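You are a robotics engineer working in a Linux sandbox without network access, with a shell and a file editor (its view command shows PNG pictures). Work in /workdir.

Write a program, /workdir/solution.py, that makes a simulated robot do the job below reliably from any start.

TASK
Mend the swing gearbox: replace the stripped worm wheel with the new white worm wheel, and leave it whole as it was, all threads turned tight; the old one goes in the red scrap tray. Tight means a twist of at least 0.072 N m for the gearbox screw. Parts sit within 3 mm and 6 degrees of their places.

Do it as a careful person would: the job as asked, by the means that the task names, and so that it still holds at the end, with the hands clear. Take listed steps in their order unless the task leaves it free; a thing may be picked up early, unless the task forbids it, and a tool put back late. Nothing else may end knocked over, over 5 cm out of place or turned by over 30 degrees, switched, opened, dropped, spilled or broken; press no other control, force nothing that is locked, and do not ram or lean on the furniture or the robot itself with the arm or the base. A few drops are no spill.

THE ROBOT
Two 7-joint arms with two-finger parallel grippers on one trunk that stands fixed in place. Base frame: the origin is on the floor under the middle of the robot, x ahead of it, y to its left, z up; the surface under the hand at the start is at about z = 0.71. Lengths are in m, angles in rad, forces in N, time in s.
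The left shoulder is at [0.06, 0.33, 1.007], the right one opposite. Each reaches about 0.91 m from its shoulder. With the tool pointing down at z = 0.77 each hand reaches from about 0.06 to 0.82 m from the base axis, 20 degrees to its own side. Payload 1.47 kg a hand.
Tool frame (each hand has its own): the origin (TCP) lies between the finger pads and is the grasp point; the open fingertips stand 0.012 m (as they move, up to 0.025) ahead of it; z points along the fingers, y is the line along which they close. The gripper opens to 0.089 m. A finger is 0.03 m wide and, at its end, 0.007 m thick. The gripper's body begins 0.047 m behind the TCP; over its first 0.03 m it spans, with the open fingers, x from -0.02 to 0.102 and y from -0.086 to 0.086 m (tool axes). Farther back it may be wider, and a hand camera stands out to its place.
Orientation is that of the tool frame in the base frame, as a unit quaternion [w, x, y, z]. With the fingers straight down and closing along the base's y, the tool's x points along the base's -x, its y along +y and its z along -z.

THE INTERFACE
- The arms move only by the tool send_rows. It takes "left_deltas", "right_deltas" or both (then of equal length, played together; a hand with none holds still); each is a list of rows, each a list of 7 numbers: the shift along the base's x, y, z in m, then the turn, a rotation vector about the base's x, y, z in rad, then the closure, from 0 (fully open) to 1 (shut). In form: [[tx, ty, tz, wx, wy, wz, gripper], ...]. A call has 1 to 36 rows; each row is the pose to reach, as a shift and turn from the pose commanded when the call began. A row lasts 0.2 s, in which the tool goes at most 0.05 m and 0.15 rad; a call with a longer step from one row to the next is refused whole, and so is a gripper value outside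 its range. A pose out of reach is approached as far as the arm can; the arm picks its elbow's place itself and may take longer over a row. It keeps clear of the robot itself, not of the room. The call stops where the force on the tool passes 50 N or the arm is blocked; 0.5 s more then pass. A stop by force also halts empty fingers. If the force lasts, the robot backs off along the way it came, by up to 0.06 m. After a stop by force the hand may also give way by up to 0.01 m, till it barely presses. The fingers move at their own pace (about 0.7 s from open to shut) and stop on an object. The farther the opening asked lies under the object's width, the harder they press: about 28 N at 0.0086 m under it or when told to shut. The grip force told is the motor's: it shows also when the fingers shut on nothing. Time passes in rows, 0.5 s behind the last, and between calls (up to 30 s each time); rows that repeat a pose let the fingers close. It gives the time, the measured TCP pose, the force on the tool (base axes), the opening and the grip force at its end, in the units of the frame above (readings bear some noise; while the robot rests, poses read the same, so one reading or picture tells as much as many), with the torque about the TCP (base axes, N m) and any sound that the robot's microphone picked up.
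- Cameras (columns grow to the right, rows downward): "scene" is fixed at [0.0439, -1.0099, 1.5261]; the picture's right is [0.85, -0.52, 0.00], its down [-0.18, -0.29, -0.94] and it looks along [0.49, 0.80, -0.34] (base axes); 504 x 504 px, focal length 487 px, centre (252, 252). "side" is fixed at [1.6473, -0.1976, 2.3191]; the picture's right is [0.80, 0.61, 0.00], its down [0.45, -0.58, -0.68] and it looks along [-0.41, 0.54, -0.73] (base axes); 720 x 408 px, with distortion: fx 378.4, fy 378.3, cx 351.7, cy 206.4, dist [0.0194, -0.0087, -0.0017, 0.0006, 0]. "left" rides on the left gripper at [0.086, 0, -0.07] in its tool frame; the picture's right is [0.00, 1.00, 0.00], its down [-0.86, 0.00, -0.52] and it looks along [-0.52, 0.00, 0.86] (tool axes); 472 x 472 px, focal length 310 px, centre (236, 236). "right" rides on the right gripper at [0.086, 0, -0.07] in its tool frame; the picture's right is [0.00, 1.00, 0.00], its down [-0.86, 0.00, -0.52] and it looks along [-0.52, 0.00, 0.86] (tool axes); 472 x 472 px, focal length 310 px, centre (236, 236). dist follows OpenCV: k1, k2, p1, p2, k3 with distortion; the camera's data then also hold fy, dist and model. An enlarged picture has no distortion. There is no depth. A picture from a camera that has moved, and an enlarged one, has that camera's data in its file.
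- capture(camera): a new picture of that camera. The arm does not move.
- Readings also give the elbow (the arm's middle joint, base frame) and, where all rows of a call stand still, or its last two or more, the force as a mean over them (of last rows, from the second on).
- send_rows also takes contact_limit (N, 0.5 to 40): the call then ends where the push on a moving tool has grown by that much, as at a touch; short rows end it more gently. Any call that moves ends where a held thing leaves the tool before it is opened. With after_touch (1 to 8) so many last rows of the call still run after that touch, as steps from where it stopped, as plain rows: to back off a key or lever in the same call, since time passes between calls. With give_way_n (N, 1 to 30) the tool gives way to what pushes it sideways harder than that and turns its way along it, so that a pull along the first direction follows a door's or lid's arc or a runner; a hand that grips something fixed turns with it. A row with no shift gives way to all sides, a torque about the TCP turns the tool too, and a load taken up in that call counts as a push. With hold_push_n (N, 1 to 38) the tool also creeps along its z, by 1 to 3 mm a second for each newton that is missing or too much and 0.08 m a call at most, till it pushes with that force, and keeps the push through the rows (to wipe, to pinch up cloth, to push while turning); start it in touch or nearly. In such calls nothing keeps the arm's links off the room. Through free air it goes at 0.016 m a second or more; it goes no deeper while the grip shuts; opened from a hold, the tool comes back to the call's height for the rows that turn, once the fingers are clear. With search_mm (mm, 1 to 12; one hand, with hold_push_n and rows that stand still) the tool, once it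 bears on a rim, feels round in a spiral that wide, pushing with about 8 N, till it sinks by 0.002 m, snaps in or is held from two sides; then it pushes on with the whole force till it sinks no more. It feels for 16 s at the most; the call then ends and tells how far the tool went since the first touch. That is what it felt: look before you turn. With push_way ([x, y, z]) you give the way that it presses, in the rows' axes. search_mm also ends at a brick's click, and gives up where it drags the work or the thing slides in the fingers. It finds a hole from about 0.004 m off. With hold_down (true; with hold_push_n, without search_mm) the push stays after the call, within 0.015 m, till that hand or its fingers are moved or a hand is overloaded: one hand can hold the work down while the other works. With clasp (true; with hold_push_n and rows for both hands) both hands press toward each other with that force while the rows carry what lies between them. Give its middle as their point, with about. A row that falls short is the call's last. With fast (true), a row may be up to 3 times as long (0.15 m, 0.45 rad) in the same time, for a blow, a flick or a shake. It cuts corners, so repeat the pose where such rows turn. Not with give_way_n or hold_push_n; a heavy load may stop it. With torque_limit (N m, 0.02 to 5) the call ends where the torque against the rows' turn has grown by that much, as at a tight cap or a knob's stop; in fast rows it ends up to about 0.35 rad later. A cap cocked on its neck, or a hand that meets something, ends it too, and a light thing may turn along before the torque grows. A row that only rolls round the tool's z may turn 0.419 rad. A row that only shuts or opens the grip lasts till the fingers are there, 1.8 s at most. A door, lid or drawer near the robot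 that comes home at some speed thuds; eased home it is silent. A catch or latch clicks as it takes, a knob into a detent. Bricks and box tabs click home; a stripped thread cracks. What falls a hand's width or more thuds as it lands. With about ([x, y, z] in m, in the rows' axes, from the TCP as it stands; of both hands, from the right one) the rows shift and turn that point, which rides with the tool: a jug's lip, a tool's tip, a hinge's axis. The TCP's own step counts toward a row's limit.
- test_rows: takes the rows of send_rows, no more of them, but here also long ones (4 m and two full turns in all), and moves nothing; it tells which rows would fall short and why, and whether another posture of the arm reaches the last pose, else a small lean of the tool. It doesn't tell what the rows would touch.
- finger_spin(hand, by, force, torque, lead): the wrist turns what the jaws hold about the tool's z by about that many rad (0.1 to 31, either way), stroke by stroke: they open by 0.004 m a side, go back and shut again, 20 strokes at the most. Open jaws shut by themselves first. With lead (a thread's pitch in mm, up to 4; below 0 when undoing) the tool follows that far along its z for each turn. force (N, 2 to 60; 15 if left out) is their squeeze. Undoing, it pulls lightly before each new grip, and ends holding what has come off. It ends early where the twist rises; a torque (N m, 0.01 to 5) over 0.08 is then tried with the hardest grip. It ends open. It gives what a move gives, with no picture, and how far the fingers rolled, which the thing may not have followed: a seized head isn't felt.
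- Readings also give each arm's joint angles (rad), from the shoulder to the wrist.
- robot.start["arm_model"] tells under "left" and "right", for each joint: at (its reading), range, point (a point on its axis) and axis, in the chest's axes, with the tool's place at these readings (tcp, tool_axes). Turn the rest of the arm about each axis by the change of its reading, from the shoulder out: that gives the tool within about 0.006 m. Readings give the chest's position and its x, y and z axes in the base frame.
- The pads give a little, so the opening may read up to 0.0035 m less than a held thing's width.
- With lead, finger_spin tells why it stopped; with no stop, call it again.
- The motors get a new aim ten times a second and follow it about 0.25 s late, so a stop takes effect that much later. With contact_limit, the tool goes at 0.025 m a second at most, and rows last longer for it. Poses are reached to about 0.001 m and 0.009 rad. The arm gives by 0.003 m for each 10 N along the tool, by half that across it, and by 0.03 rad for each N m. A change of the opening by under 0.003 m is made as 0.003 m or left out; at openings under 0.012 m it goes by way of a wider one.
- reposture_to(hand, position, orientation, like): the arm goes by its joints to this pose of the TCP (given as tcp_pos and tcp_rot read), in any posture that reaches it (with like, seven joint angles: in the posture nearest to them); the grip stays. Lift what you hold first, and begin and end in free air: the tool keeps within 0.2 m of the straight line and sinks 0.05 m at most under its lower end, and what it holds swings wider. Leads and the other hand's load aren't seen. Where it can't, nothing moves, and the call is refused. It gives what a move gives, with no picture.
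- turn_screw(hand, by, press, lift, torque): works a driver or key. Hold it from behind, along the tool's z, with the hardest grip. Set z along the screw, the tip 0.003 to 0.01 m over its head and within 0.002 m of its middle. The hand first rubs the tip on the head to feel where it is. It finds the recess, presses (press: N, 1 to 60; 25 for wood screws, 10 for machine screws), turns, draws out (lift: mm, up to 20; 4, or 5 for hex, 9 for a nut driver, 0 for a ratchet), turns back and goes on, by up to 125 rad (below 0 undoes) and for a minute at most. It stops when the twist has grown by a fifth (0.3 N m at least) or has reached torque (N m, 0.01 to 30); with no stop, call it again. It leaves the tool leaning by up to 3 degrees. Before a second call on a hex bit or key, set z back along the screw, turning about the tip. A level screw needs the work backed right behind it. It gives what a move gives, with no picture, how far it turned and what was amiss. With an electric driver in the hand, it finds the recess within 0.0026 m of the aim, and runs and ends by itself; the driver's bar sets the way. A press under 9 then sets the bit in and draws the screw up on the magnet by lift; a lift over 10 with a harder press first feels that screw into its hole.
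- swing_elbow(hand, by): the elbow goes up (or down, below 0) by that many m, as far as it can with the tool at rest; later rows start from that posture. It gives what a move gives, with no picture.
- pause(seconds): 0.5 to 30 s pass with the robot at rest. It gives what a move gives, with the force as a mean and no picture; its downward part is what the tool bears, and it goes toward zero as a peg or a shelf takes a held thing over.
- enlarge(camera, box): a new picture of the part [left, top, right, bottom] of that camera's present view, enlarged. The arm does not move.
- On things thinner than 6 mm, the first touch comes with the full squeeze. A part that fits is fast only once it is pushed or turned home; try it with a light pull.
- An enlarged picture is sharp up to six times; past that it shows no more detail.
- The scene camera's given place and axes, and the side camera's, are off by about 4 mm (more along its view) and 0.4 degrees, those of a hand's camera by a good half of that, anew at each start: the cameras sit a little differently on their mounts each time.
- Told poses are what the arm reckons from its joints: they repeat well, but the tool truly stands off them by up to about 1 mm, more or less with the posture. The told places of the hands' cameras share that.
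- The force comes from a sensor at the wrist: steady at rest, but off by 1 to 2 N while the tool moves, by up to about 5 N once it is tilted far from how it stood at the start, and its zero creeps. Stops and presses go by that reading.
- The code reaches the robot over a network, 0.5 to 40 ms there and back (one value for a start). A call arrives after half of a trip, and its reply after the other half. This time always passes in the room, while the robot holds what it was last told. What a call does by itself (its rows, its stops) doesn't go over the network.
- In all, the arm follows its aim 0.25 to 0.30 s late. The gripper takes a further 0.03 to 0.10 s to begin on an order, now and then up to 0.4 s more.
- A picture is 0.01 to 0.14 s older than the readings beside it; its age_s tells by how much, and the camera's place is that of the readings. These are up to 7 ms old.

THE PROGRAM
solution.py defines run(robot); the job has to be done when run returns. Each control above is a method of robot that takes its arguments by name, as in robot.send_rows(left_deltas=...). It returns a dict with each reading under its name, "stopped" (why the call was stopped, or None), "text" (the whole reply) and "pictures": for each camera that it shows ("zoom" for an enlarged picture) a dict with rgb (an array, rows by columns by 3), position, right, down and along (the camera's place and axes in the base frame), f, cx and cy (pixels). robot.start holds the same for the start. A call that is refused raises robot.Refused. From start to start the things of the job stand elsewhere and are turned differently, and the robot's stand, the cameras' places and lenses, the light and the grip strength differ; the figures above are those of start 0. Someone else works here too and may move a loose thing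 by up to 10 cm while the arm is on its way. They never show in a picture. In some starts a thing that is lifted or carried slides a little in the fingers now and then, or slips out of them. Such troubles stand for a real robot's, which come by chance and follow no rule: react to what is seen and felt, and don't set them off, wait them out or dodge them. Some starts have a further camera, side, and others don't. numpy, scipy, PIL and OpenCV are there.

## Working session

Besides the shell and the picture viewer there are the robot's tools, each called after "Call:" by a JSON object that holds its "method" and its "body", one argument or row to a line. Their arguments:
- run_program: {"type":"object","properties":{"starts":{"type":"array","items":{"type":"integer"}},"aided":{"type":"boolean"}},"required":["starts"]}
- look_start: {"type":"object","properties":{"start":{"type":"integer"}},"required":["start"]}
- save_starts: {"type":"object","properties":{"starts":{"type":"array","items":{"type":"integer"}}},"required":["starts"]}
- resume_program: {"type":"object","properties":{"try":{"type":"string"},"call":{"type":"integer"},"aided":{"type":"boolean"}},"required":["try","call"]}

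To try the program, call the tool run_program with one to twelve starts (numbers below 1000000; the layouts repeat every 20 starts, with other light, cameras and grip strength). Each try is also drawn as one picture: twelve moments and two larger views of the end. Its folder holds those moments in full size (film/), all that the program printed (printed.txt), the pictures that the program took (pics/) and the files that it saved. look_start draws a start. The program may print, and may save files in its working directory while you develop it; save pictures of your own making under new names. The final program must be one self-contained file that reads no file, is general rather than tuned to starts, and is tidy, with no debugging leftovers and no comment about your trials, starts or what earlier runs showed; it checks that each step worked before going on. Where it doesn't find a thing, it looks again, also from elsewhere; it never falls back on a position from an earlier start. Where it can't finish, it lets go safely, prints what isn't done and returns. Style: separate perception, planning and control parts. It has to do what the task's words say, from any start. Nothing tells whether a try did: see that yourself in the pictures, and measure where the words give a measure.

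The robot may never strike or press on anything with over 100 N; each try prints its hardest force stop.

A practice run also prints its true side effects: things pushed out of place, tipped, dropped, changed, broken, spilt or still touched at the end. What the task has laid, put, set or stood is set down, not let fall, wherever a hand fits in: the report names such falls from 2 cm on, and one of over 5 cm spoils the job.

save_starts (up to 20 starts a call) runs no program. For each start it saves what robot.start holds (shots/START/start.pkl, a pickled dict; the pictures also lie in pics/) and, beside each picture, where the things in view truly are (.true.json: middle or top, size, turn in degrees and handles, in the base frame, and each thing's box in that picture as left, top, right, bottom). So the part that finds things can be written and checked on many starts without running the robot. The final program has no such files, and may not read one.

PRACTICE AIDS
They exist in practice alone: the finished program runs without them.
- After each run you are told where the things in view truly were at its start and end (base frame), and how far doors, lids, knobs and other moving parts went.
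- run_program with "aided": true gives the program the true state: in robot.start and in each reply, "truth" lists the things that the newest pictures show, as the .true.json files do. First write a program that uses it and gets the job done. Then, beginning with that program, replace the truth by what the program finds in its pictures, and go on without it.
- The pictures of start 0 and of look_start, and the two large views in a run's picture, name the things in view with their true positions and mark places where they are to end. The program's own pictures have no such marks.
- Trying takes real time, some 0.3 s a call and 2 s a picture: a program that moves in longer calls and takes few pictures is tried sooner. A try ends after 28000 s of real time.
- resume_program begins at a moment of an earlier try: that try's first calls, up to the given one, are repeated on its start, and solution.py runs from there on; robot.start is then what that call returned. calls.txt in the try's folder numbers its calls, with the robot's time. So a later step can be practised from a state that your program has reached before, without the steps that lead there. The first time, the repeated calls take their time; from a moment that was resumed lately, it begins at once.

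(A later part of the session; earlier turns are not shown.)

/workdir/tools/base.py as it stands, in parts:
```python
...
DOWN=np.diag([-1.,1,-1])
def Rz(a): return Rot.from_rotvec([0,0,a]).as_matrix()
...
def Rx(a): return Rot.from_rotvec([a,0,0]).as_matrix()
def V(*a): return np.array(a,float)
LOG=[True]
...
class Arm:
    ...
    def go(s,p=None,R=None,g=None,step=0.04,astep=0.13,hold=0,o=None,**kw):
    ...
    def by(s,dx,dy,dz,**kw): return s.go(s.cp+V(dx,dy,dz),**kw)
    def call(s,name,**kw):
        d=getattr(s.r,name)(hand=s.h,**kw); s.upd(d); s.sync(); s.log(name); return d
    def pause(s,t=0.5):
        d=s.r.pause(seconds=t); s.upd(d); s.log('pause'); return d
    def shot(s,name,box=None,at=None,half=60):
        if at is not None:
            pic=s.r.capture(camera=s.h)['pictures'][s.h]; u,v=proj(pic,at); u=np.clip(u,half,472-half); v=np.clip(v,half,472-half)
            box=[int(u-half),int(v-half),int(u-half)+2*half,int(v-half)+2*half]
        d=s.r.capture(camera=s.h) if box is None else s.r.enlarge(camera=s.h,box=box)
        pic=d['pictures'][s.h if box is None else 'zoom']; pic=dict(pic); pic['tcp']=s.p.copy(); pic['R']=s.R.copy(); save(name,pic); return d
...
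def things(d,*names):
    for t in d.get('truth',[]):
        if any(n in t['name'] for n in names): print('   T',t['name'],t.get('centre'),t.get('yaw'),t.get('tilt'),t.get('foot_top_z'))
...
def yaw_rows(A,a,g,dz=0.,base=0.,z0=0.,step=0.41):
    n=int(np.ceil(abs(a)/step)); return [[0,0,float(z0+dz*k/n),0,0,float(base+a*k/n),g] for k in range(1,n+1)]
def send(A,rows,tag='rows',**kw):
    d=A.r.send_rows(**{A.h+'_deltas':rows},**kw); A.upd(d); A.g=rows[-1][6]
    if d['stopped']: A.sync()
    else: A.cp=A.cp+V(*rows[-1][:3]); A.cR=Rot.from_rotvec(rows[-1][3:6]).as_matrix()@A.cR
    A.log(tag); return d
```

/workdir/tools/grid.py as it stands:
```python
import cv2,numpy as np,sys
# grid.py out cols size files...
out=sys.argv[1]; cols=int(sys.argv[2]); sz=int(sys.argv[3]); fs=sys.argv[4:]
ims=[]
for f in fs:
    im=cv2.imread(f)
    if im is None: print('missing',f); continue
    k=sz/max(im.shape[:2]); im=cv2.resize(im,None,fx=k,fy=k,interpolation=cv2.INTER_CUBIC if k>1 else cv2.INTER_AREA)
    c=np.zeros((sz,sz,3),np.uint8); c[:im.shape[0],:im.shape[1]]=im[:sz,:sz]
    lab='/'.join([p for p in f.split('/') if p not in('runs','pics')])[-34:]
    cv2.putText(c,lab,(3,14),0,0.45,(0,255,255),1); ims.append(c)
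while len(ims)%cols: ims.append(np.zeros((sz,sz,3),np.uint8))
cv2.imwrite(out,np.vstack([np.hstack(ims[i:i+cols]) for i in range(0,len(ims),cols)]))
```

Call:
{"method": "resume_program", "body": {
  "try": "009_start0",
  "call": 179,
  "aided": true
}}

```text
start 0: the program ran to its end; ended at 563 s after 114 calls; force stops 0; side effects: none; picture: runs/010_start0/film.png
truly, at the start (base frame, m): pedestal fan motor middle [0.497, -0.101, 0.766], turned -88.0 degrees; white worm wheel middle [0.536, -0.286, 0.736], turned 135.0 degrees; black gearbox cover middle [0.498, -0.151, 0.788], turned -88.0 degrees; gearbox screw middle [0.466, -0.122, 0.773], turned -88.0 degrees; gearbox screw middle [0.468, -0.182, 0.773], turned -88.0 degrees; gearbox screw middle [0.53, -0.18, 0.773], turned -88.0 degrees; cream pull knob middle [0.498, -0.151, 0.823], turned -88.0 degrees; gear scrap top [0.509, 0.087, 0.714], turned -80.0 degrees; blue screwdriver middle [0.467, -0.34, 0.733], turned -90.0 degrees; gear board middle [0.515, -0.34, 0.721], turned -90.0 degrees; red scrap tray middle [0.509, 0.087, 0.722], turned -80.0 degrees; gearbox leaflet middle [0.706, -0.098, 0.844], turned -90.0 degrees; copper wire middle [0.63, 0.333, 0.718]
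truly, at the end (base frame, m): pedestal fan motor middle [0.496, -0.106, 0.766], turned -88.0 degrees; white worm wheel middle [0.498, -0.156, 0.772], turned 135.0 degrees; brass clutch collar middle [0.498, -0.156, 0.795], turned -88.0 degrees; black gearbox cover middle [0.498, -0.157, 0.788], turned -87.0 degrees; gearbox screw middle [0.466, -0.127, 0.773], turned -48.0 degrees; gearbox screw middle [0.468, -0.187, 0.773], turned -65.0 degrees; gearbox screw middle [0.53, -0.185, 0.773], turned -150.0 degrees; cream pull knob middle [0.38, -0.15, 0.723], turned -86.0 degrees; stripped worm wheel middle [0.381, -0.03, 0.728], turned -88.0 degrees; gear scrap top [0.509, 0.087, 0.714], turned -80.0 degrees; gearbox leaflet middle [0.706, -0.098, 0.844], turned -90.0 degrees; blue screwdriver middle [0.467, -0.34, 0.733], turned -90.0 degrees; gear board middle [0.515, -0.34, 0.721], turned -90.0 degrees; red scrap tray middle [0.509, 0.087, 0.722], turned -80.0 degrees; copper wire middle [0.63, 0.333, 0.718]
truly, parts that move: red side cutters handle turns from 0 (shut) to 38 (open) degrees: -0 at the start, -0 to -0 on the way, -0 at the end
ded pose is now the measured one
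7 [ 0.466  -0.1272  0.8015] [-0.9  0.3  1. ] 0.0088
   T gearbox screw [0.466, -0.127, 0.773] -48.0 0 [0.766, 0.781]
   T gearbox screw [0.468, -0.187, 0.778] 106.0 0 [0.77, 0.785]
   T gearbox screw [0.53, -0.185, 0.778] 129.0 0 [0.77, 0.785]
0 [ 0.468  -0.1871  0.8046] [-0.5  0.4  0.1] 0.0088
1 [ 0.4685 -0.1869  0.804 ] [0.1 0.  0.3] 0.0088
2 [ 0.4684 -0.1871  0.8037] [ 0.  -0.1 -0.1] 0.0088
3 [ 0.4683 -0.187   0.8032] [0.  0.1 0.2] 0.0088
4 [ 0.4682 -0.1872  0.8025] [-0.5  0.   0. ] 0.0088
5 [ 0.4683 -0.1872  0.8022] [0.2 0.4 0.2] 0.0088
483 turn r [ 0.4684 -0.1868  0.8015] y-125 F [-0.4  0.3  0. ] Tz -0.01 o 0.0088 stopped in row 8 (right hand): the torque grew by the amount asked; the commanded pose is now the measured one
6 [ 0.4684 -0.1868  0.8015] [-0.4  0.3  0. ] 0.0088
   T gearbox screw [0.466, -0.127, 0.773] -48.0 0 [0.766, 0.781]
   T gearbox screw [0.468, -0.187, 0.774] 74.0 0 [0.766, 0.781]
   T gearbox screw [0.53, -0.185, 0.778] 129.0 0 [0.77, 0.785]
489 turn r [ 0.4679 -0.1871  0.8016] y-138 F [-0.4 -1.4  1.5] Tz -0.01 o 0.0088 stopped in row 9 (right hand): the torque grew by the amount asked; the commanded pose is now the measured one
7 [ 0.4679 -0.1871  0.8016] [-0.4 -1.4  1.5] 0.0088
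   T gearbox screw [0.466, -0.127, 0.773] -48.0 0 [0.766, 0.781]
   T gearbox screw [0.468, -0.187, 0.773] -65.0 0 [0.766, 0.781]
   T gearbox screw [0.53, -0.185, 0.778] 129.0 0 [0.77, 0.785]
0 [ 0.5299 -0.1851  0.8046] [-0.3  0.1  0.2] 0.0088
1 [ 0.5303 -0.1852  0.8045] [0. 0. 0.] 0.0088
2 [ 0.5301 -0.185   0.8041] [-0.1  0.2  0.1] 0.0088
3 [ 0.5304 -0.1846  0.8031] [0.  0.4 0.2] 0.0088
4 [ 0.5302 -0.1844  0.8022] [0.6 3.  0. ] 0.0088
5 [ 0.5302 -0.1845  0.8019] [0.1 0.7 0.3] 0.0088
6 [ 0.5302 -0.1846  0.8016] [0.2 0.4 0. ] 0.0088
558 turn r [ 0.53   -0.1848  0.8013] y-75 F [-0.2  0.7  0.9] Tz -0.02 o 0.0088 stopped in row 6 (right hand): the torque grew by the amount asked; the commanded pose is now the measured one
7 [ 0.53   -0.1848  0.8013] [-0.2  0.7  0.9] 0.0088
   T gearbox screw [0.466, -0.127, 0.773] -48.0 0 [0.766, 0.781]
   T gearbox screw [0.468, -0.187, 0.773] -65.0 0 [0.766, 0.781]
   T gearbox screw [0.53, -0.185, 0.773] -150.0 0 [0.766, 0.781]
   T black gearbox cover [0.498, -0.157, 0.788] -87.0 0 [0.773, 0.804]
   T gearbox screw [0.466, -0.127, 0.773] -48.0 0 [0.766, 0.781]
   T gearbox screw [0.468, -0.187, 0.773] -65.0 0 [0.766, 0.781]
   T gearbox screw [0.53, -0.185, 0.773] -150.0 0 [0.766, 0.781]
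```

```bash
cd /workdir; cut -c1-150 runs/010_start0/printed.txt | head -50; python3 tools/grid.py tmp/b.png 4 400 runs/010_start0/{colb,covb,cv,cv2}.png
```

```text
width 0.0187
341 go r [ 0.4983 -0.1558  0.816 ] y0 F [-0.5  0.   0.3] Tz -0.01 o 0.0187 stopped in row 2 (right hand): touch
   T brass clutch collar [0.499, -0.156, 0.795] -88.0 0 [0.79, 0.8]
   T black gearbox cover [0.36, -0.27, 0.725] -89.0 0 [0.71, 0.741]
width 0.0268
359 go r [ 0.498  -0.156   0.8112] y1 F [0.  0.1 0.3] Tz -0.01 o 0.0268 stopped in row 2 (right hand): touch
   T brass clutch collar [0.498, -0.156, 0.795] -88.0 0 [0.79, 0.8]
   T black gearbox cover [0.499, -0.156, 0.788] -88.0 0 [0.773, 0.804]
   T gearbox screw [0.466, -0.127, 0.778] 168.0 0 [0.77, 0.785]
   T gearbox screw [0.468, -0.187, 0.778] 106.0 0 [0.77, 0.785]
   T black gearbox cover [0.499, -0.156, 0.788] -88.0 0 [0.773, 0.804]
   T gearbox screw [0.466, -0.127, 0.778] 168.0 0 [0.77, 0.785]
   T gearbox screw [0.468, -0.187, 0.778] 106.0 0 [0.77, 0.785]
   T gearbox screw [0.53, -0.185, 0.778] 129.0 0 [0.77, 0.785]
0 [ 0.4663 -0.1268  0.805 ] [-0.3  0.   0.1] 0.0088
1 [ 0.4662 -0.1269  0.8045] [-0.7  0.3  0. ] 0.0088
2 [ 0.4663 -0.1264  0.8035] [-0.2  0.6  0. ] 0.0088
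3 [ 0.4665 -0.1265  0.8034] [-0.5  2.5 -0.4] 0.0088
4 [ 0.4662 -0.1267  0.8026] [ 0.2  0.4 -0.4] 0.0088
5 [ 0.4661 -0.127   0.8018] [-0.3  0.8  0.4] 0.0088
418 turn r [ 0.466  -0.1272  0.8015] y-150 F [ 0.4  0.7 -0.2] Tz -0.03 o 0.0088 stopped in row 9 (right hand): the torque grew by the amount asked; th
6 [ 0.466  -0.1272  0.8015] [ 0.4  0.7 -0.2] 0.0088
   T gearbox screw [0.466, -0.127, 0.774] 101.0 0 [0.766, 0.781]
   T gearbox screw [0.468, -0.187, 0.778] 106.0 0 [0.77, 0.785]
   T gearbox screw [0.53, -0.185, 0.778] 129.0 0 [0.77, 0.785]
424 turn r [ 0.466  -0.1272  0.8015] y-149 F [-0.9  0.3  1. ] Tz -0.01 o 0.0088 stopped in row 9 (right hand): the torque grew by the amount asked; th
7 [ 0.466  -0.1272  0.8015] [-0.9  0.3  1. ] 0.0088
   T gearbox screw [0.466, -0.127, 0.773] -48.0 0 [0.766, 0.781]
   T gearbox screw [0.468, -0.187, 0.778] 106.0 0 [0.77, 0.785]
   T gearbox screw [0.53, -0.185, 0.778] 129.0 0 [0.77, 0.785]
0 [ 0.468  -0.1871  0.8046] [-0.5  0.4  0.1] 0.0088
1 [ 0.4685 -0.1869  0.804 ] [0.1 0.  0.3] 0.0088
2 [ 0.4684 -0.1871  0.8037] [ 0.  -0.1 -0.1] 0.0088
3 [ 0.4683 -0.187   0.8032] [0.  0.1 0.2] 0.0088
4 [ 0.4682 -0.1872  0.8025] [-0.5  0.   0. ] 0.0088
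5 [ 0.4683 -0.1872  0.8022] [0.2 0.4 0.2] 0.0088
483 turn r [ 0.4684 -0.1868  0.8015] y-125 F [-0.4  0.3  0. ] Tz -0.01 o 0.0088 stopped in row 8 (right hand): the torque grew by the amount asked; th
6 [ 0.4684 -0.1868  0.8015] [-0.4  0.3  0. ] 0.0088
   T gearbox screw [0.466, -0.127, 0.773] -48.0 0 [0.766, 0.781]
   T gearbox screw [0.468, -0.187, 0.774] 74.0 0 [0.766, 0.781]
   T gearbox screw [0.53, -0.185, 0.778] 129.0 0 [0.77, 0.785]
489 turn r [ 0.4679 -0.1871  0.8016] y-138 F [-0.4 -1.4  1.5] Tz -0.01 o 0.0088 stopped in row 9 (right hand): the torque grew by the amount asked; th
7 [ 0.4679 -0.1871  0.8016] [-0.4 -1.4  1.5] 0.0088
   T gearbox screw [0.466, -0.127, 0.773] -48.0 0 [0.766, 0.781]
   T gearbox screw [0.468, -0.187, 0.773] -65.0 0 [0.766, 0.781]
   T gearbox screw [0.53, -0.185, 0.778] 129.0 0 [0.77, 0.785]
0 [ 0.5299 -0.1851  0.8046] [-0.3  0.1  0.2] 0.0088
1 [ 0.5303 -0.1852  0.8045] [0. 0. 0.] 0.0088
2 [ 0.5301 -0.185   0.8041] [-0.1  0.2  0.1] 0.0088
3 [ 0.5304 -0.1846  0.8031] [0.  0.4 0.2] 0.0088
```

View /workdir/tmp/b.png

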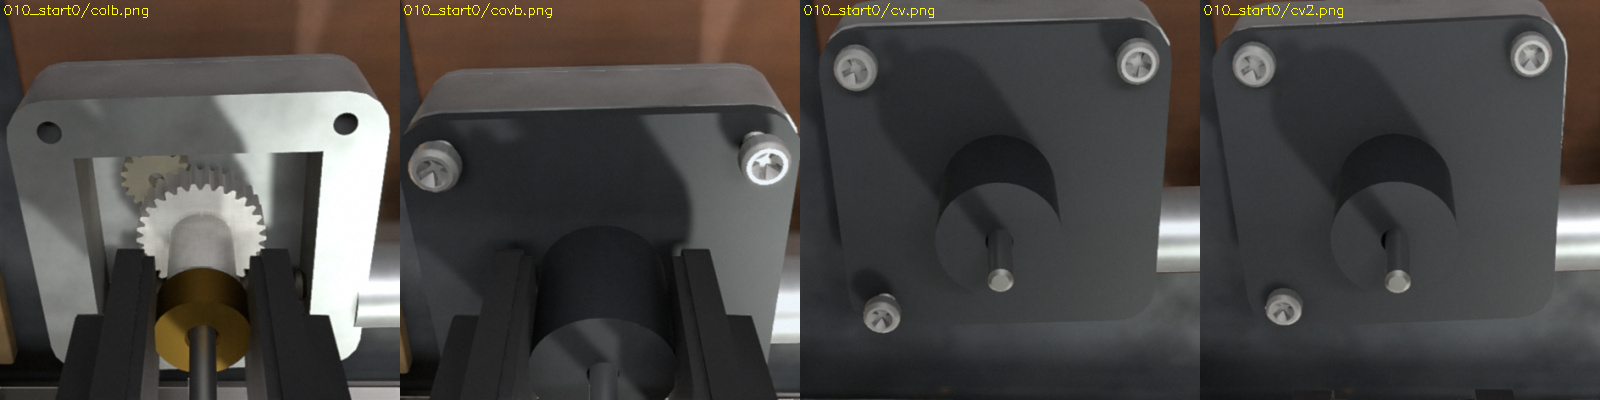

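```bash
cd /workdir; cat tools/base.py > solution.py; cat >> solution.py <<'E'
def J(A): print(A.h,A.d[A.h+'_joint angles'],A.d[A.h+'_elbow'])
def run(robot):
    R=Arm(robot,'right'); L=Arm(robot,'left'); LOG[0]=False
    L.go([0.38,0.15,1.03]); send(L,yaw_rows(L,1.5*np.pi,0)); J(L)
    H=V(0.40,-0.08,1.0)
    RL=Rx(-np.pi/2)@Rz(-np.pi/2)@DOWN
    L.go(H+V(0,0.13,0),RL,o=0.06); J(L)
    send(R,yaw_rows(R,-1.5*np.pi,0)); J(R)
    Y=Rz(np.pi/2)@DOWN
    g=V(0.467,-0.260,0.7215+0.025)
    R.go(g+V(0,0,0.08),Y,o=0.052); R.shot('d0'); J(R)
    R.go(g,contact_limit=3); R.go(g=1,hold=1); LOG[0]=True
    R.go(g+V(0,0,0.04),step=0.01); things(R.shot('d1'),'driver')
    R.go([0.42,-0.27,0.95])
    Hr=H+V(0,-0.0135,0.068)
    R.go(Hr+V(0,-0.05,0),Rx(np.pi/2)@Y); J(R)
    R.go(Hr,hold=2)
    things(L.shot('d2'),'driver')
    L.go(H+V(0,0.008,0),contact_limit=4,hold=1); L.shot('d3'); R.shot('d4')
    L.go(g=1,hold=1); R.pause()
    R.go(o=0.055,hold=1); things(L.shot('d5'),'driver')
    R.go(H+V(0,0,0.06),Y,hold=2); J(R); R.shot('d6')
    R.go(g=1,hold=1); L.pause()
    L.go(o=0.06,hold=1); things(L.shot('d7'),'driver'); L.by(0,0.12,0); R.pause()
    things(L.shot('d8'),'driver'); R.shot('d9')
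E
```

```text
(no output)
```

Call:
{"method": "run_program", "body": {
  "starts": [0],
  "aided": true
}}

```text
start 0: the program ran to its end; ended at 44 s after 31 calls; force stops 0; side effects: gear driver is still touched; picture: runs/011_start0/film.png
truly, at the start (base frame, m): pedestal fan motor middle [0.497, -0.101, 0.766], turned -88.0 degrees; white worm wheel middle [0.536, -0.286, 0.736], turned 135.0 degrees; black gearbox cover middle [0.498, -0.151, 0.788], turned -88.0 degrees; gearbox screw middle [0.466, -0.122, 0.773], turned -88.0 degrees; gearbox screw middle [0.468, -0.182, 0.773], turned -88.0 degrees; gearbox screw middle [0.53, -0.18, 0.773], turned -88.0 degrees; cream pull knob middle [0.498, -0.151, 0.823], turned -88.0 degrees; gear scrap top [0.509, 0.087, 0.714], turned -80.0 degrees; blue screwdriver middle [0.467, -0.34, 0.733], turned -90.0 degrees; gear board middle [0.515, -0.34, 0.721], turned -90.0 degrees; red scrap tray middle [0.509, 0.087, 0.722], turned -80.0 degrees; gearbox leaflet middle [0.706, -0.098, 0.844], turned -90.0 degrees; copper wire middle [0.63, 0.333, 0.718]
truly, at the end (base frame, m): pedestal fan motor middle [0.497, -0.101, 0.766], turned -88.0 degrees; white worm wheel middle [0.536, -0.286, 0.736], turned 135.0 degrees; black gearbox cover middle [0.498, -0.151, 0.788], turned -88.0 degrees; gearbox screw middle [0.466, -0.122, 0.773], turned -88.0 degrees; gearbox screw middle [0.468, -0.182, 0.773], turned -88.0 degrees; gearbox screw middle [0.53, -0.18, 0.773], turned -88.0 degrees; cream pull knob middle [0.498, -0.151, 0.823], turned -88.0 degrees; gear scrap top [0.509, 0.087, 0.714], turned -80.0 degrees; blue screwdriver middle [0.401, -0.08, 0.986], turned -35.0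 degrees; red scrap tray middle [0.509, 0.087, 0.722], turned -80.0 degrees; gearbox leaflet middle [0.706, -0.098, 0.844], turned -90.0 degrees; gear board middle [0.515, -0.34, 0.721], turned -90.0 degrees
left [-0.349, -0.517, 0.696, 2.218, 0.332, 1.351, 1.78] [-0.0319, 0.2608, 1.282]
left [-0.117, -0.04, 0.227, 2.578, 1.662, 1.515, 0.6] [0.1008, 0.323, 1.3016]
right [0.365, -0.272, -0.326, 2.14, -0.087, 1.258, 1.649] [0.0371, -0.3572, 1.303]
right [0.412, 0.047, -0.241, 2.438, 0.021, 0.656, 1.728] [0.1251, -0.3151, 1.297]
19 go r [ 0.4672 -0.2593  0.7866] y90 F [-0.2 -0.1 -1.2] Tz 0.0 o 0.0332 
   T blue screwdriver [0.468, -0.34, 0.773] -90.0 0 [0.757, 0.789]
20 go r [ 0.4198 -0.2696  0.9503] y90 F [-0.1  0.  -0.7] Tz 0.0 o 0.0332 
24 go r [ 0.3999 -0.1433  1.0676] y-180 F [ 2.  -0.1 -0.7] Tz 0.27 o 0.0332 
right [0.939, -0.454, -1.038, 2.566, 1.248, 1.342, 0.866] [0.0352, -0.4409, 1.2821]
25 go r [ 0.4    -0.0937  1.0678] y-180 F [ 1.6  0.1 -0.9] Tz 0.23 o 0.0332 
   T blue screwdriver [0.4, -0.081, 0.987] -45.0 90 [0.885, 1.089]
31 go l [ 0.3993 -0.0718  1.0001] y-90 F [-0.1 -0.4  0.3] Tz 0.02 o 0.0601 
32 go l [ 0.3999 -0.0724  1.0002] y-180 F [0.8 0.5 1.7] Tz -0.19 o 0.0273 
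33 pause r [ 0.3998 -0.0938  1.0674] y72 F [ 1.  -0.6 -3. ] Tz 0.44 o 0.0332 
34 go r [ 0.3999 -0.0939  1.0679] y72 F [1.5 0.1 0.6] Tz 0.22 o 0.0552 
   T blue screwdriver [0.4, -0.081, 0.986] -37.0 90 [0.884, 1.088]
38 go r [ 0.4005 -0.08    1.0601] y90 F [ 0.  -0.1  0. ] Tz 0.0 o 0.0552 
right [0.649, -0.194, -0.012, 1.981, -0.005, 1.354, 2.21] [0.056, -0.3339, 1.3051]
39 go r [ 0.4    -0.08    1.0603] y90 F [-1.4 -0.4  0.6] Tz -0.04 o 0.0337 
40 pause l [ 0.4001 -0.0722  0.9995] y-180 F [1.5 0.4 0.5] Tz 0.01 o 0.0273 
42 go l [ 0.3999 -0.0719  0.9999] y-0 F [ 0.3 -0.4  0.1] Tz -0.04 o 0.0601 
   T blue screwdriver [0.401, -0.081, 0.986] -35.0 90 [0.884, 1.088]
43 go l [0.4002 0.0484 1.    ] y-45 F [ 0.  -0.2  0. ] Tz 0.02 o 0.0601 
44 pause r [ 0.4002 -0.0799  1.0599] y90 F [-0.1  0.1  0.2] Tz 0.0 o 0.0337 
   T blue screwdriver [0.401, -0.08, 0.986] -35.0 90 [0.884, 1.088]
```

```bash
cd /workdir; cut -c1-250 runs/011_start0/printed.txt | head -10; python3 tools/grid.py tmp/b.png 5 380 runs/011_start0/d?.png
```

```text
left [-0.349, -0.517, 0.696, 2.218, 0.332, 1.351, 1.78] [-0.0319, 0.2608, 1.282]
left [-0.117, -0.04, 0.227, 2.578, 1.662, 1.515, 0.6] [0.1008, 0.323, 1.3016]
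right [0.365, -0.272, -0.326, 2.14, -0.087, 1.258, 1.649] [0.0371, -0.3572, 1.303]
right [0.412, 0.047, -0.241, 2.438, 0.021, 0.656, 1.728] [0.1251, -0.3151, 1.297]
19 go r [ 0.4672 -0.2593  0.7866] y90 F [-0.2 -0.1 -1.2] Tz 0.0 o 0.0332 
   T blue screwdriver [0.468, -0.34, 0.773] -90.0 0 [0.757, 0.789]
20 go r [ 0.4198 -0.2696  0.9503] y90 F [-0.1  0.  -0.7] Tz 0.0 o 0.0332 
24 go r [ 0.3999 -0.1433  1.0676] y-180 F [ 2.  -0.1 -0.7] Tz 0.27 o 0.0332 
right [0.939, -0.454, -1.038, 2.566, 1.248, 1.342, 0.866] [0.0352, -0.4409, 1.2821]
25 go r [ 0.4    -0.0937  1.0678] y-180 F [ 1.6  0.1 -0.9] Tz 0.23 o 0.0332 
```

View /workdir/tmp/b.png

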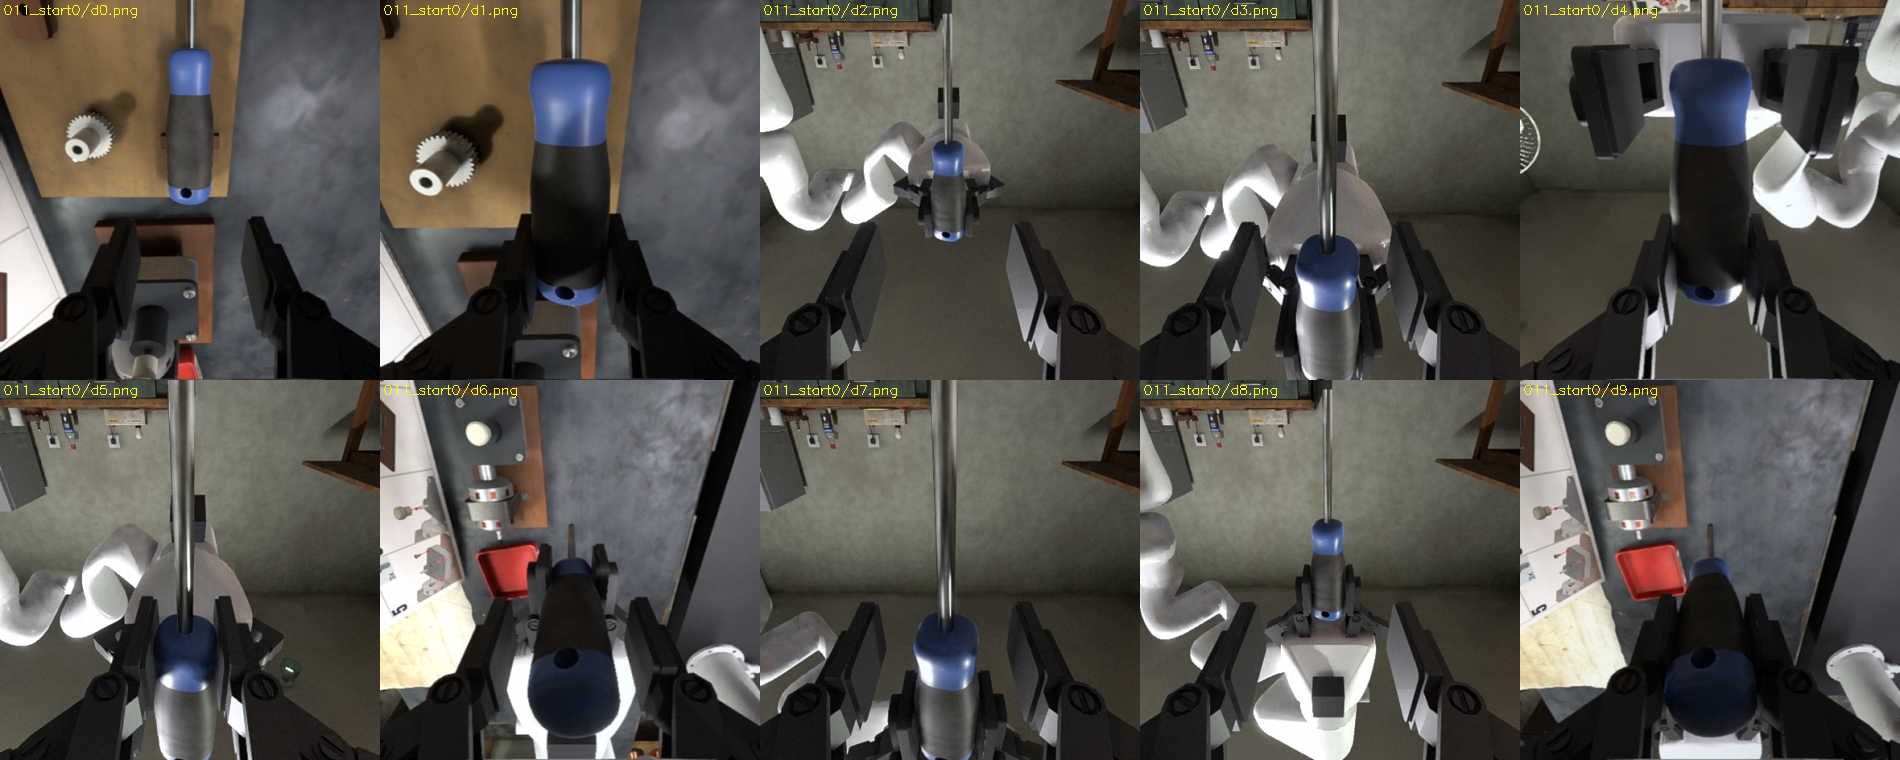

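```bash
cd /workdir; cat tools/base.py > solution.py; cat >> solution.py <<'E'
def J(A): print(A.h,A.d[A.h+'_joint angles'],A.d[A.h+'_elbow'])
def run(robot):
    R=Arm(robot,'right'); L=Arm(robot,'left'); LOG[0]=False; R.g=1
    s=V(0.4682,-0.182,0)
    def T(n):
        for t in R.shot(n,box=[196,130,276,210])['truth']:
            if t['name']=='gearbox screw' and np.linalg.norm(V(*t['centre'][:2])-s[:2])<0.01: print('   T',t['centre'],t['yaw'],t['foot_top_z'])
    L.by(0,0.1,0)
    send(R,yaw_rows(R,2.0,1))
    R.go(s+V(0,0,1.04)); R.go(s+V(0,0,0.962),hold=2); T('t0'); J(R)
    LOG[0]=True
    R.call('turn_screw',by=-1.5,press=10,lift=4); T('t1'); J(R)
    R.call('turn_screw',by=4,press=10,lift=4,torque=0.1); T('t2'); J(R)
    R.call('turn_screw',by=4,press=10,lift=4,torque=0.14); T('t3'); J(R)
    print(R.d.keys())
E
```

```text
(no output)
```

Call:
{"method": "resume_program", "body": {
  "try": "011_start0",
  "call": 31,
  "aided": true
}}

```text
start 0: the program ran to its end; ended at 152 s after 11 calls; force stops 0; side effects: gear driver is still touched; picture: runs/012_start0/film.png
truly, at the start (base frame, m): pedestal fan motor middle [0.497, -0.101, 0.766], turned -88.0 degrees; white worm wheel middle [0.536, -0.286, 0.736], turned 135.0 degrees; black gearbox cover middle [0.498, -0.151, 0.788], turned -88.0 degrees; gearbox screw middle [0.466, -0.122, 0.773], turned -88.0 degrees; gearbox screw middle [0.468, -0.182, 0.773], turned -88.0 degrees; gearbox screw middle [0.53, -0.18, 0.773], turned -88.0 degrees; cream pull knob middle [0.498, -0.151, 0.823], turned -88.0 degrees; gear scrap top [0.509, 0.087, 0.714], turned -80.0 degrees; blue screwdriver middle [0.467, -0.34, 0.733], turned -90.0 degrees; gear board middle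 [0.515, -0.34, 0.721], turned -90.0 degrees; red scrap tray middle [0.509, 0.087, 0.722], turned -80.0 degrees; gearbox leaflet middle [0.706, -0.098, 0.844], turned -90.0 degrees; copper wire middle [0.63, 0.333, 0.718]
truly, at the end (base frame, m): pedestal fan motor middle [0.497, -0.101, 0.766], turned -88.0 degrees; white worm wheel middle [0.536, -0.286, 0.736], turned 135.0 degrees; black gearbox cover middle [0.498, -0.151, 0.788], turned -88.0 degrees; gearbox screw middle [0.466, -0.122, 0.773], turned -88.0 degrees; gearbox screw middle [0.468, -0.182, 0.773], turned -88.0 degrees; gearbox screw middle [0.53, -0.18, 0.773], turned -88.0 degrees; cream pull knob middle [0.498, -0.151, 0.823], turned -88.0 degrees; gear scrap top [0.509, 0.087, 0.714], turned -80.0 degrees; blue screwdriver middle [0.45, -0.185, 0.811], turned 130.0 degrees; gear board middle [0.515, -0.34, 0.721], turned -90.0 degrees; gearbox leaflet middle [0.706, -0.098, 0.844], turned -90.0 degrees; red scrap tray middle [0.509, 0.087, 0.722], turned -80.0 degrees; copper wire middle [0.63, 0.333, 0.718]
   T [0.468, -0.182, 0.773] -88.0 [0.765, 0.78]
right [0.698, -0.119, -0.335, 2.178, -0.044, 1.075, -0.045] [0.0821, -0.3339, 1.304]
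120 turn_screw r [ 0.459  -0.1825  0.899 ] y-52 F [-0.1 -0.4 -0.5] Tz -0.01 o 0.0337 turned: -0.785 | stopped: the bit has left its recess
   T [0.468, -0.182, 0.773] -88.0 [0.765, 0.78]
right [0.478, -0.059, -0.126, 2.316, -0.005, 0.885, -1.883] [0.0939, -0.3198, 1.3029]
138 turn_screw r [ 0.458  -0.1844  0.8971] y-172 F [-0.3 -0.1 -0.8] Tz -0.01 o 0.0337 turned: 0.087 | stopped: the bit has slid off the head
   T [0.468, -0.182, 0.773] -88.0 [0.765, 0.78]
right [0.394, -0.058, -0.042, 2.318, -0.005, 0.885, 0.22] [0.0941, -0.318, 1.303]
152 turn_screw r [ 0.4533 -0.1885  0.8846] y118 F [-0.7 -0.1  0. ] Tz 0.0 o 0.0332 turned: 0.419 | stopped: the bit has left its recess
   T [0.468, -0.182, 0.773] -88.0 [0.765, 0.78]
right [0.36, -0.038, -0.014, 2.332, 0.0, 0.88, 1.419] [0.099, -0.316, 1.302]
dict_keys(['stopped', 'text', 'time_s', 'left_tcp_pos', 'left_tcp_rot', 'left_ft_force', 'left_torque', 'left_opening', 'left_grip_force', 'left_joint angles', 'left_elbow', 'right_tcp_pos', 'right_tcp_rot', 'right_ft_force', 'right_torque', 'right_opening', 'right_grip_force', 'right_joint angles', 'right_elbow', 'chest position', 'chest axes', 'turned', 'truth', 'pictures'])
```

```bash
cd /workdir; python3 tools/grid.py tmp/b.png 4 380 runs/012_start0/t?.png
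```

```text
(no output)
```

View /workdir/tmp/b.png

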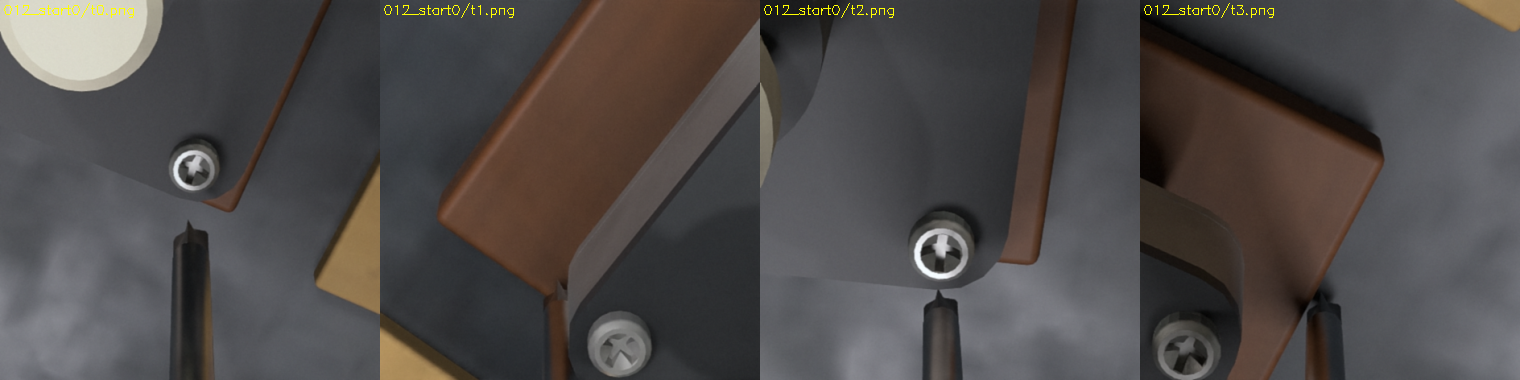

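```bash
cd /workdir && ls && ls runs && cat tools/base.py && echo ------- && diff tools/base.py solution.py | head -80
```

```text
pics
runs
shots
solution.py
start0
tmp
tools
002_start0
003_start0
004_start0
005_start0
006_start0
007_start0
008_start0
009_start0
010_start0
011_start0
012_start0
import numpy as np, cv2, pickle
from scipy.spatial.transform import Rotation as Rot
np.set_printoptions(precision=4,suppress=True,linewidth=160)
def q2R(q): return Rot.from_quat([q[1],q[2],q[3],q[0]]).as_matrix()
def R2q(R):
    x,y,z,w=Rot.from_matrix(R).as_quat(); return [w,x,y,z]
DOWN=np.diag([-1.,1,-1])
def Rz(a): return Rot.from_rotvec([0,0,a]).as_matrix()
def Ry(a): return Rot.from_rotvec([0,a,0]).as_matrix()
def Rx(a): return Rot.from_rotvec([a,0,0]).as_matrix()
def V(*a): return np.array(a,float)
LOG=[True]
SKIP=('time_s','left_','right_','chest','right joints','left joints')
def extra(d): return ' | '.join(l for l in d['text'].split('\n') if not l.startswith(SKIP))
class Arm:
    def __init__(s,robot,hand):
        s.r=robot; s.h=hand; s.upd(robot.start); s.g=1-s.o/0.089; s.g=0. if s.g<0.01 else s.g; s.sync()
    def sync(s): s.cp=s.p.copy(); s.cR=s.R.copy()
    def upd(s,d):
        s.d=d; s.p=np.array(d[s.h+'_tcp_pos']); s.R=q2R(d[s.h+'_tcp_rot'])
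        s.F=np.array(d[s.h+'_ft_force']); s.o=d[s.h+'_opening']; s.T=np.array(d[s.h+'_torque']); s.gf=d[s.h+'_grip_force']
    def log(s,tag):
        yaw=np.degrees(np.arctan2(-s.R[1,0],-s.R[0,0]))
        if LOG[0] or s.d['stopped'] or extra(s.d): print(f"{s.d['time_s']:.0f}",tag,s.h[0],s.p,f'y{yaw:.0f}','F',s.F,'Tz',s.T[2],'o',s.o,extra(s.d).replace('the force on the tool changed by as much as was asked; the commanded pose now lies on the row\'s line, as far along as the tool got','touch'))
    def rows(s,p,R,g,step,astep,hold):
        dp=p-s.cp; w=Rot.from_matrix(R@s.cR.T).as_rotvec()
        n=int(max(1,np.ceil(np.linalg.norm(dp)/step),np.ceil(np.linalg.norm(w)/astep)))
        return [list(map(float,[*(dp*k/n),*(w*k/n),g])) for k in list(range(1,n+1))+[n]*hold]
    def go(s,p=None,R=None,g=None,step=0.04,astep=0.13,hold=0,o=None,**kw):
        p=s.cp if p is None else np.array(p,float); R=s.cR if R is None else R
        if o is not None: g=float(np.clip(1-o/0.089,0,1))
        if g is not None: s.g=g
        rows=s.rows(p,R,s.g,step,astep,hold)
        d=s.r.send_rows(**{s.h+'_deltas':rows},**kw); s.upd(d)
        if d['stopped'] or 'hold_push_n' in kw or 'give_way_n' in kw: s.sync()
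        else: s.cp=p.copy(); s.cR=R.copy()
        s.log('go')
        return d
    def by(s,dx,dy,dz,**kw): return s.go(s.cp+V(dx,dy,dz),**kw)
    def call(s,name,**kw):
        d=getattr(s.r,name)(hand=s.h,**kw); s.upd(d); s.sync(); s.log(name); return d
    def pause(s,t=0.5):
        d=s.r.pause(seconds=t); s.upd(d); s.log('pause'); return d
    def shot(s,name,box=None,at=None,half=60):
        if at is not None:
            pic=s.r.capture(camera=s.h)['pictures'][s.h]; u,v=proj(pic,at); u=np.clip(u,half,472-half); v=np.clip(v,half,472-half)
            box=[int(u-half),int(v-half),int(u-half)+2*half,int(v-half)+2*half]
        d=s.r.capture(camera=s.h) if box is None else s.r.enlarge(camera=s.h,box=box)
        pic=d['pictures'][s.h if box is None else 'zoom']; pic=dict(pic); pic['tcp']=s.p.copy(); pic['R']=s.R.copy(); save(name,pic); return d
def proj(pic,p):
    q=np.array(p,float)-pic['position']; z=q@pic['along']
    return pic['cx']+pic['f']*(q@pic['right'])/z, pic['cy']+pic['f']*(q@pic['down'])/z
def save(name,pic):
    cv2.imwrite(name+'.png',pic['rgb'][:,:,::-1]); pickle.dump(pic,open(name+'.pkl','wb'))
def things(d,*names):
    for t in d.get('truth',[]):
        if any(n in t['name'] for n in names): print('   T',t['name'],t.get('centre'),t.get('yaw'),t.get('tilt'),t.get('foot_top_z'))
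def roll_room(A):
    j=A.d[A.h+'_joint angles'][6]; sgn=1 if A.h=='right' else 1
    return j
def yaw_rows(A,a,g,dz=0.,base=0.,z0=0.,step=0.41):
    n=int(np.ceil(abs(a)/step)); return [[0,0,float(z0+dz*k/n),0,0,float(base+a*k/n),g] for k in range(1,n+1)]
def send(A,rows,tag='rows',**kw):
    d=A.r.send_rows(**{A.h+'_deltas':rows},**kw); A.upd(d); A.g=rows[-1][6]
    if d['stopped']: A.sync()
    else: A.cp=A.cp+V(*rows[-1][:3]); A.cR=Rot.from_rotvec(rows[-1][3:6]).as_matrix()@A.cR
    A.log(tag); return d
-------
67a68,82
> def J(A): print(A.h,A.d[A.h+'_joint angles'],A.d[A.h+'_elbow'])
> def run(robot):
>     R=Arm(robot,'right'); L=Arm(robot,'left'); LOG[0]=False; R.g=1
>     s=V(0.4682,-0.182,0)
>     def T(n):
>         for t in R.shot(n,box=[196,130,276,210])['truth']:
>             if t['name']=='gearbox screw' and np.linalg.norm(V(*t['centre'][:2])-s[:2])<0.01: print('   T',t['centre'],t['yaw'],t['foot_top_z'])
>     L.by(0,0.1,0)
>     send(R,yaw_rows(R,2.0,1))
>     R.go(s+V(0,0,1.04)); R.go(s+V(0,0,0.962),hold=2); T('t0'); J(R)
>     LOG[0]=True
>     R.call('turn_screw',by=-1.5,press=10,lift=4); T('t1'); J(R)
>     R.call('turn_screw',by=4,press=10,lift=4,torque=0.1); T('t2'); J(R)
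>     R.call('turn_screw',by=4,press=10,lift=4,torque=0.14); T('t3'); J(R)
>     print(R.d.keys())
```

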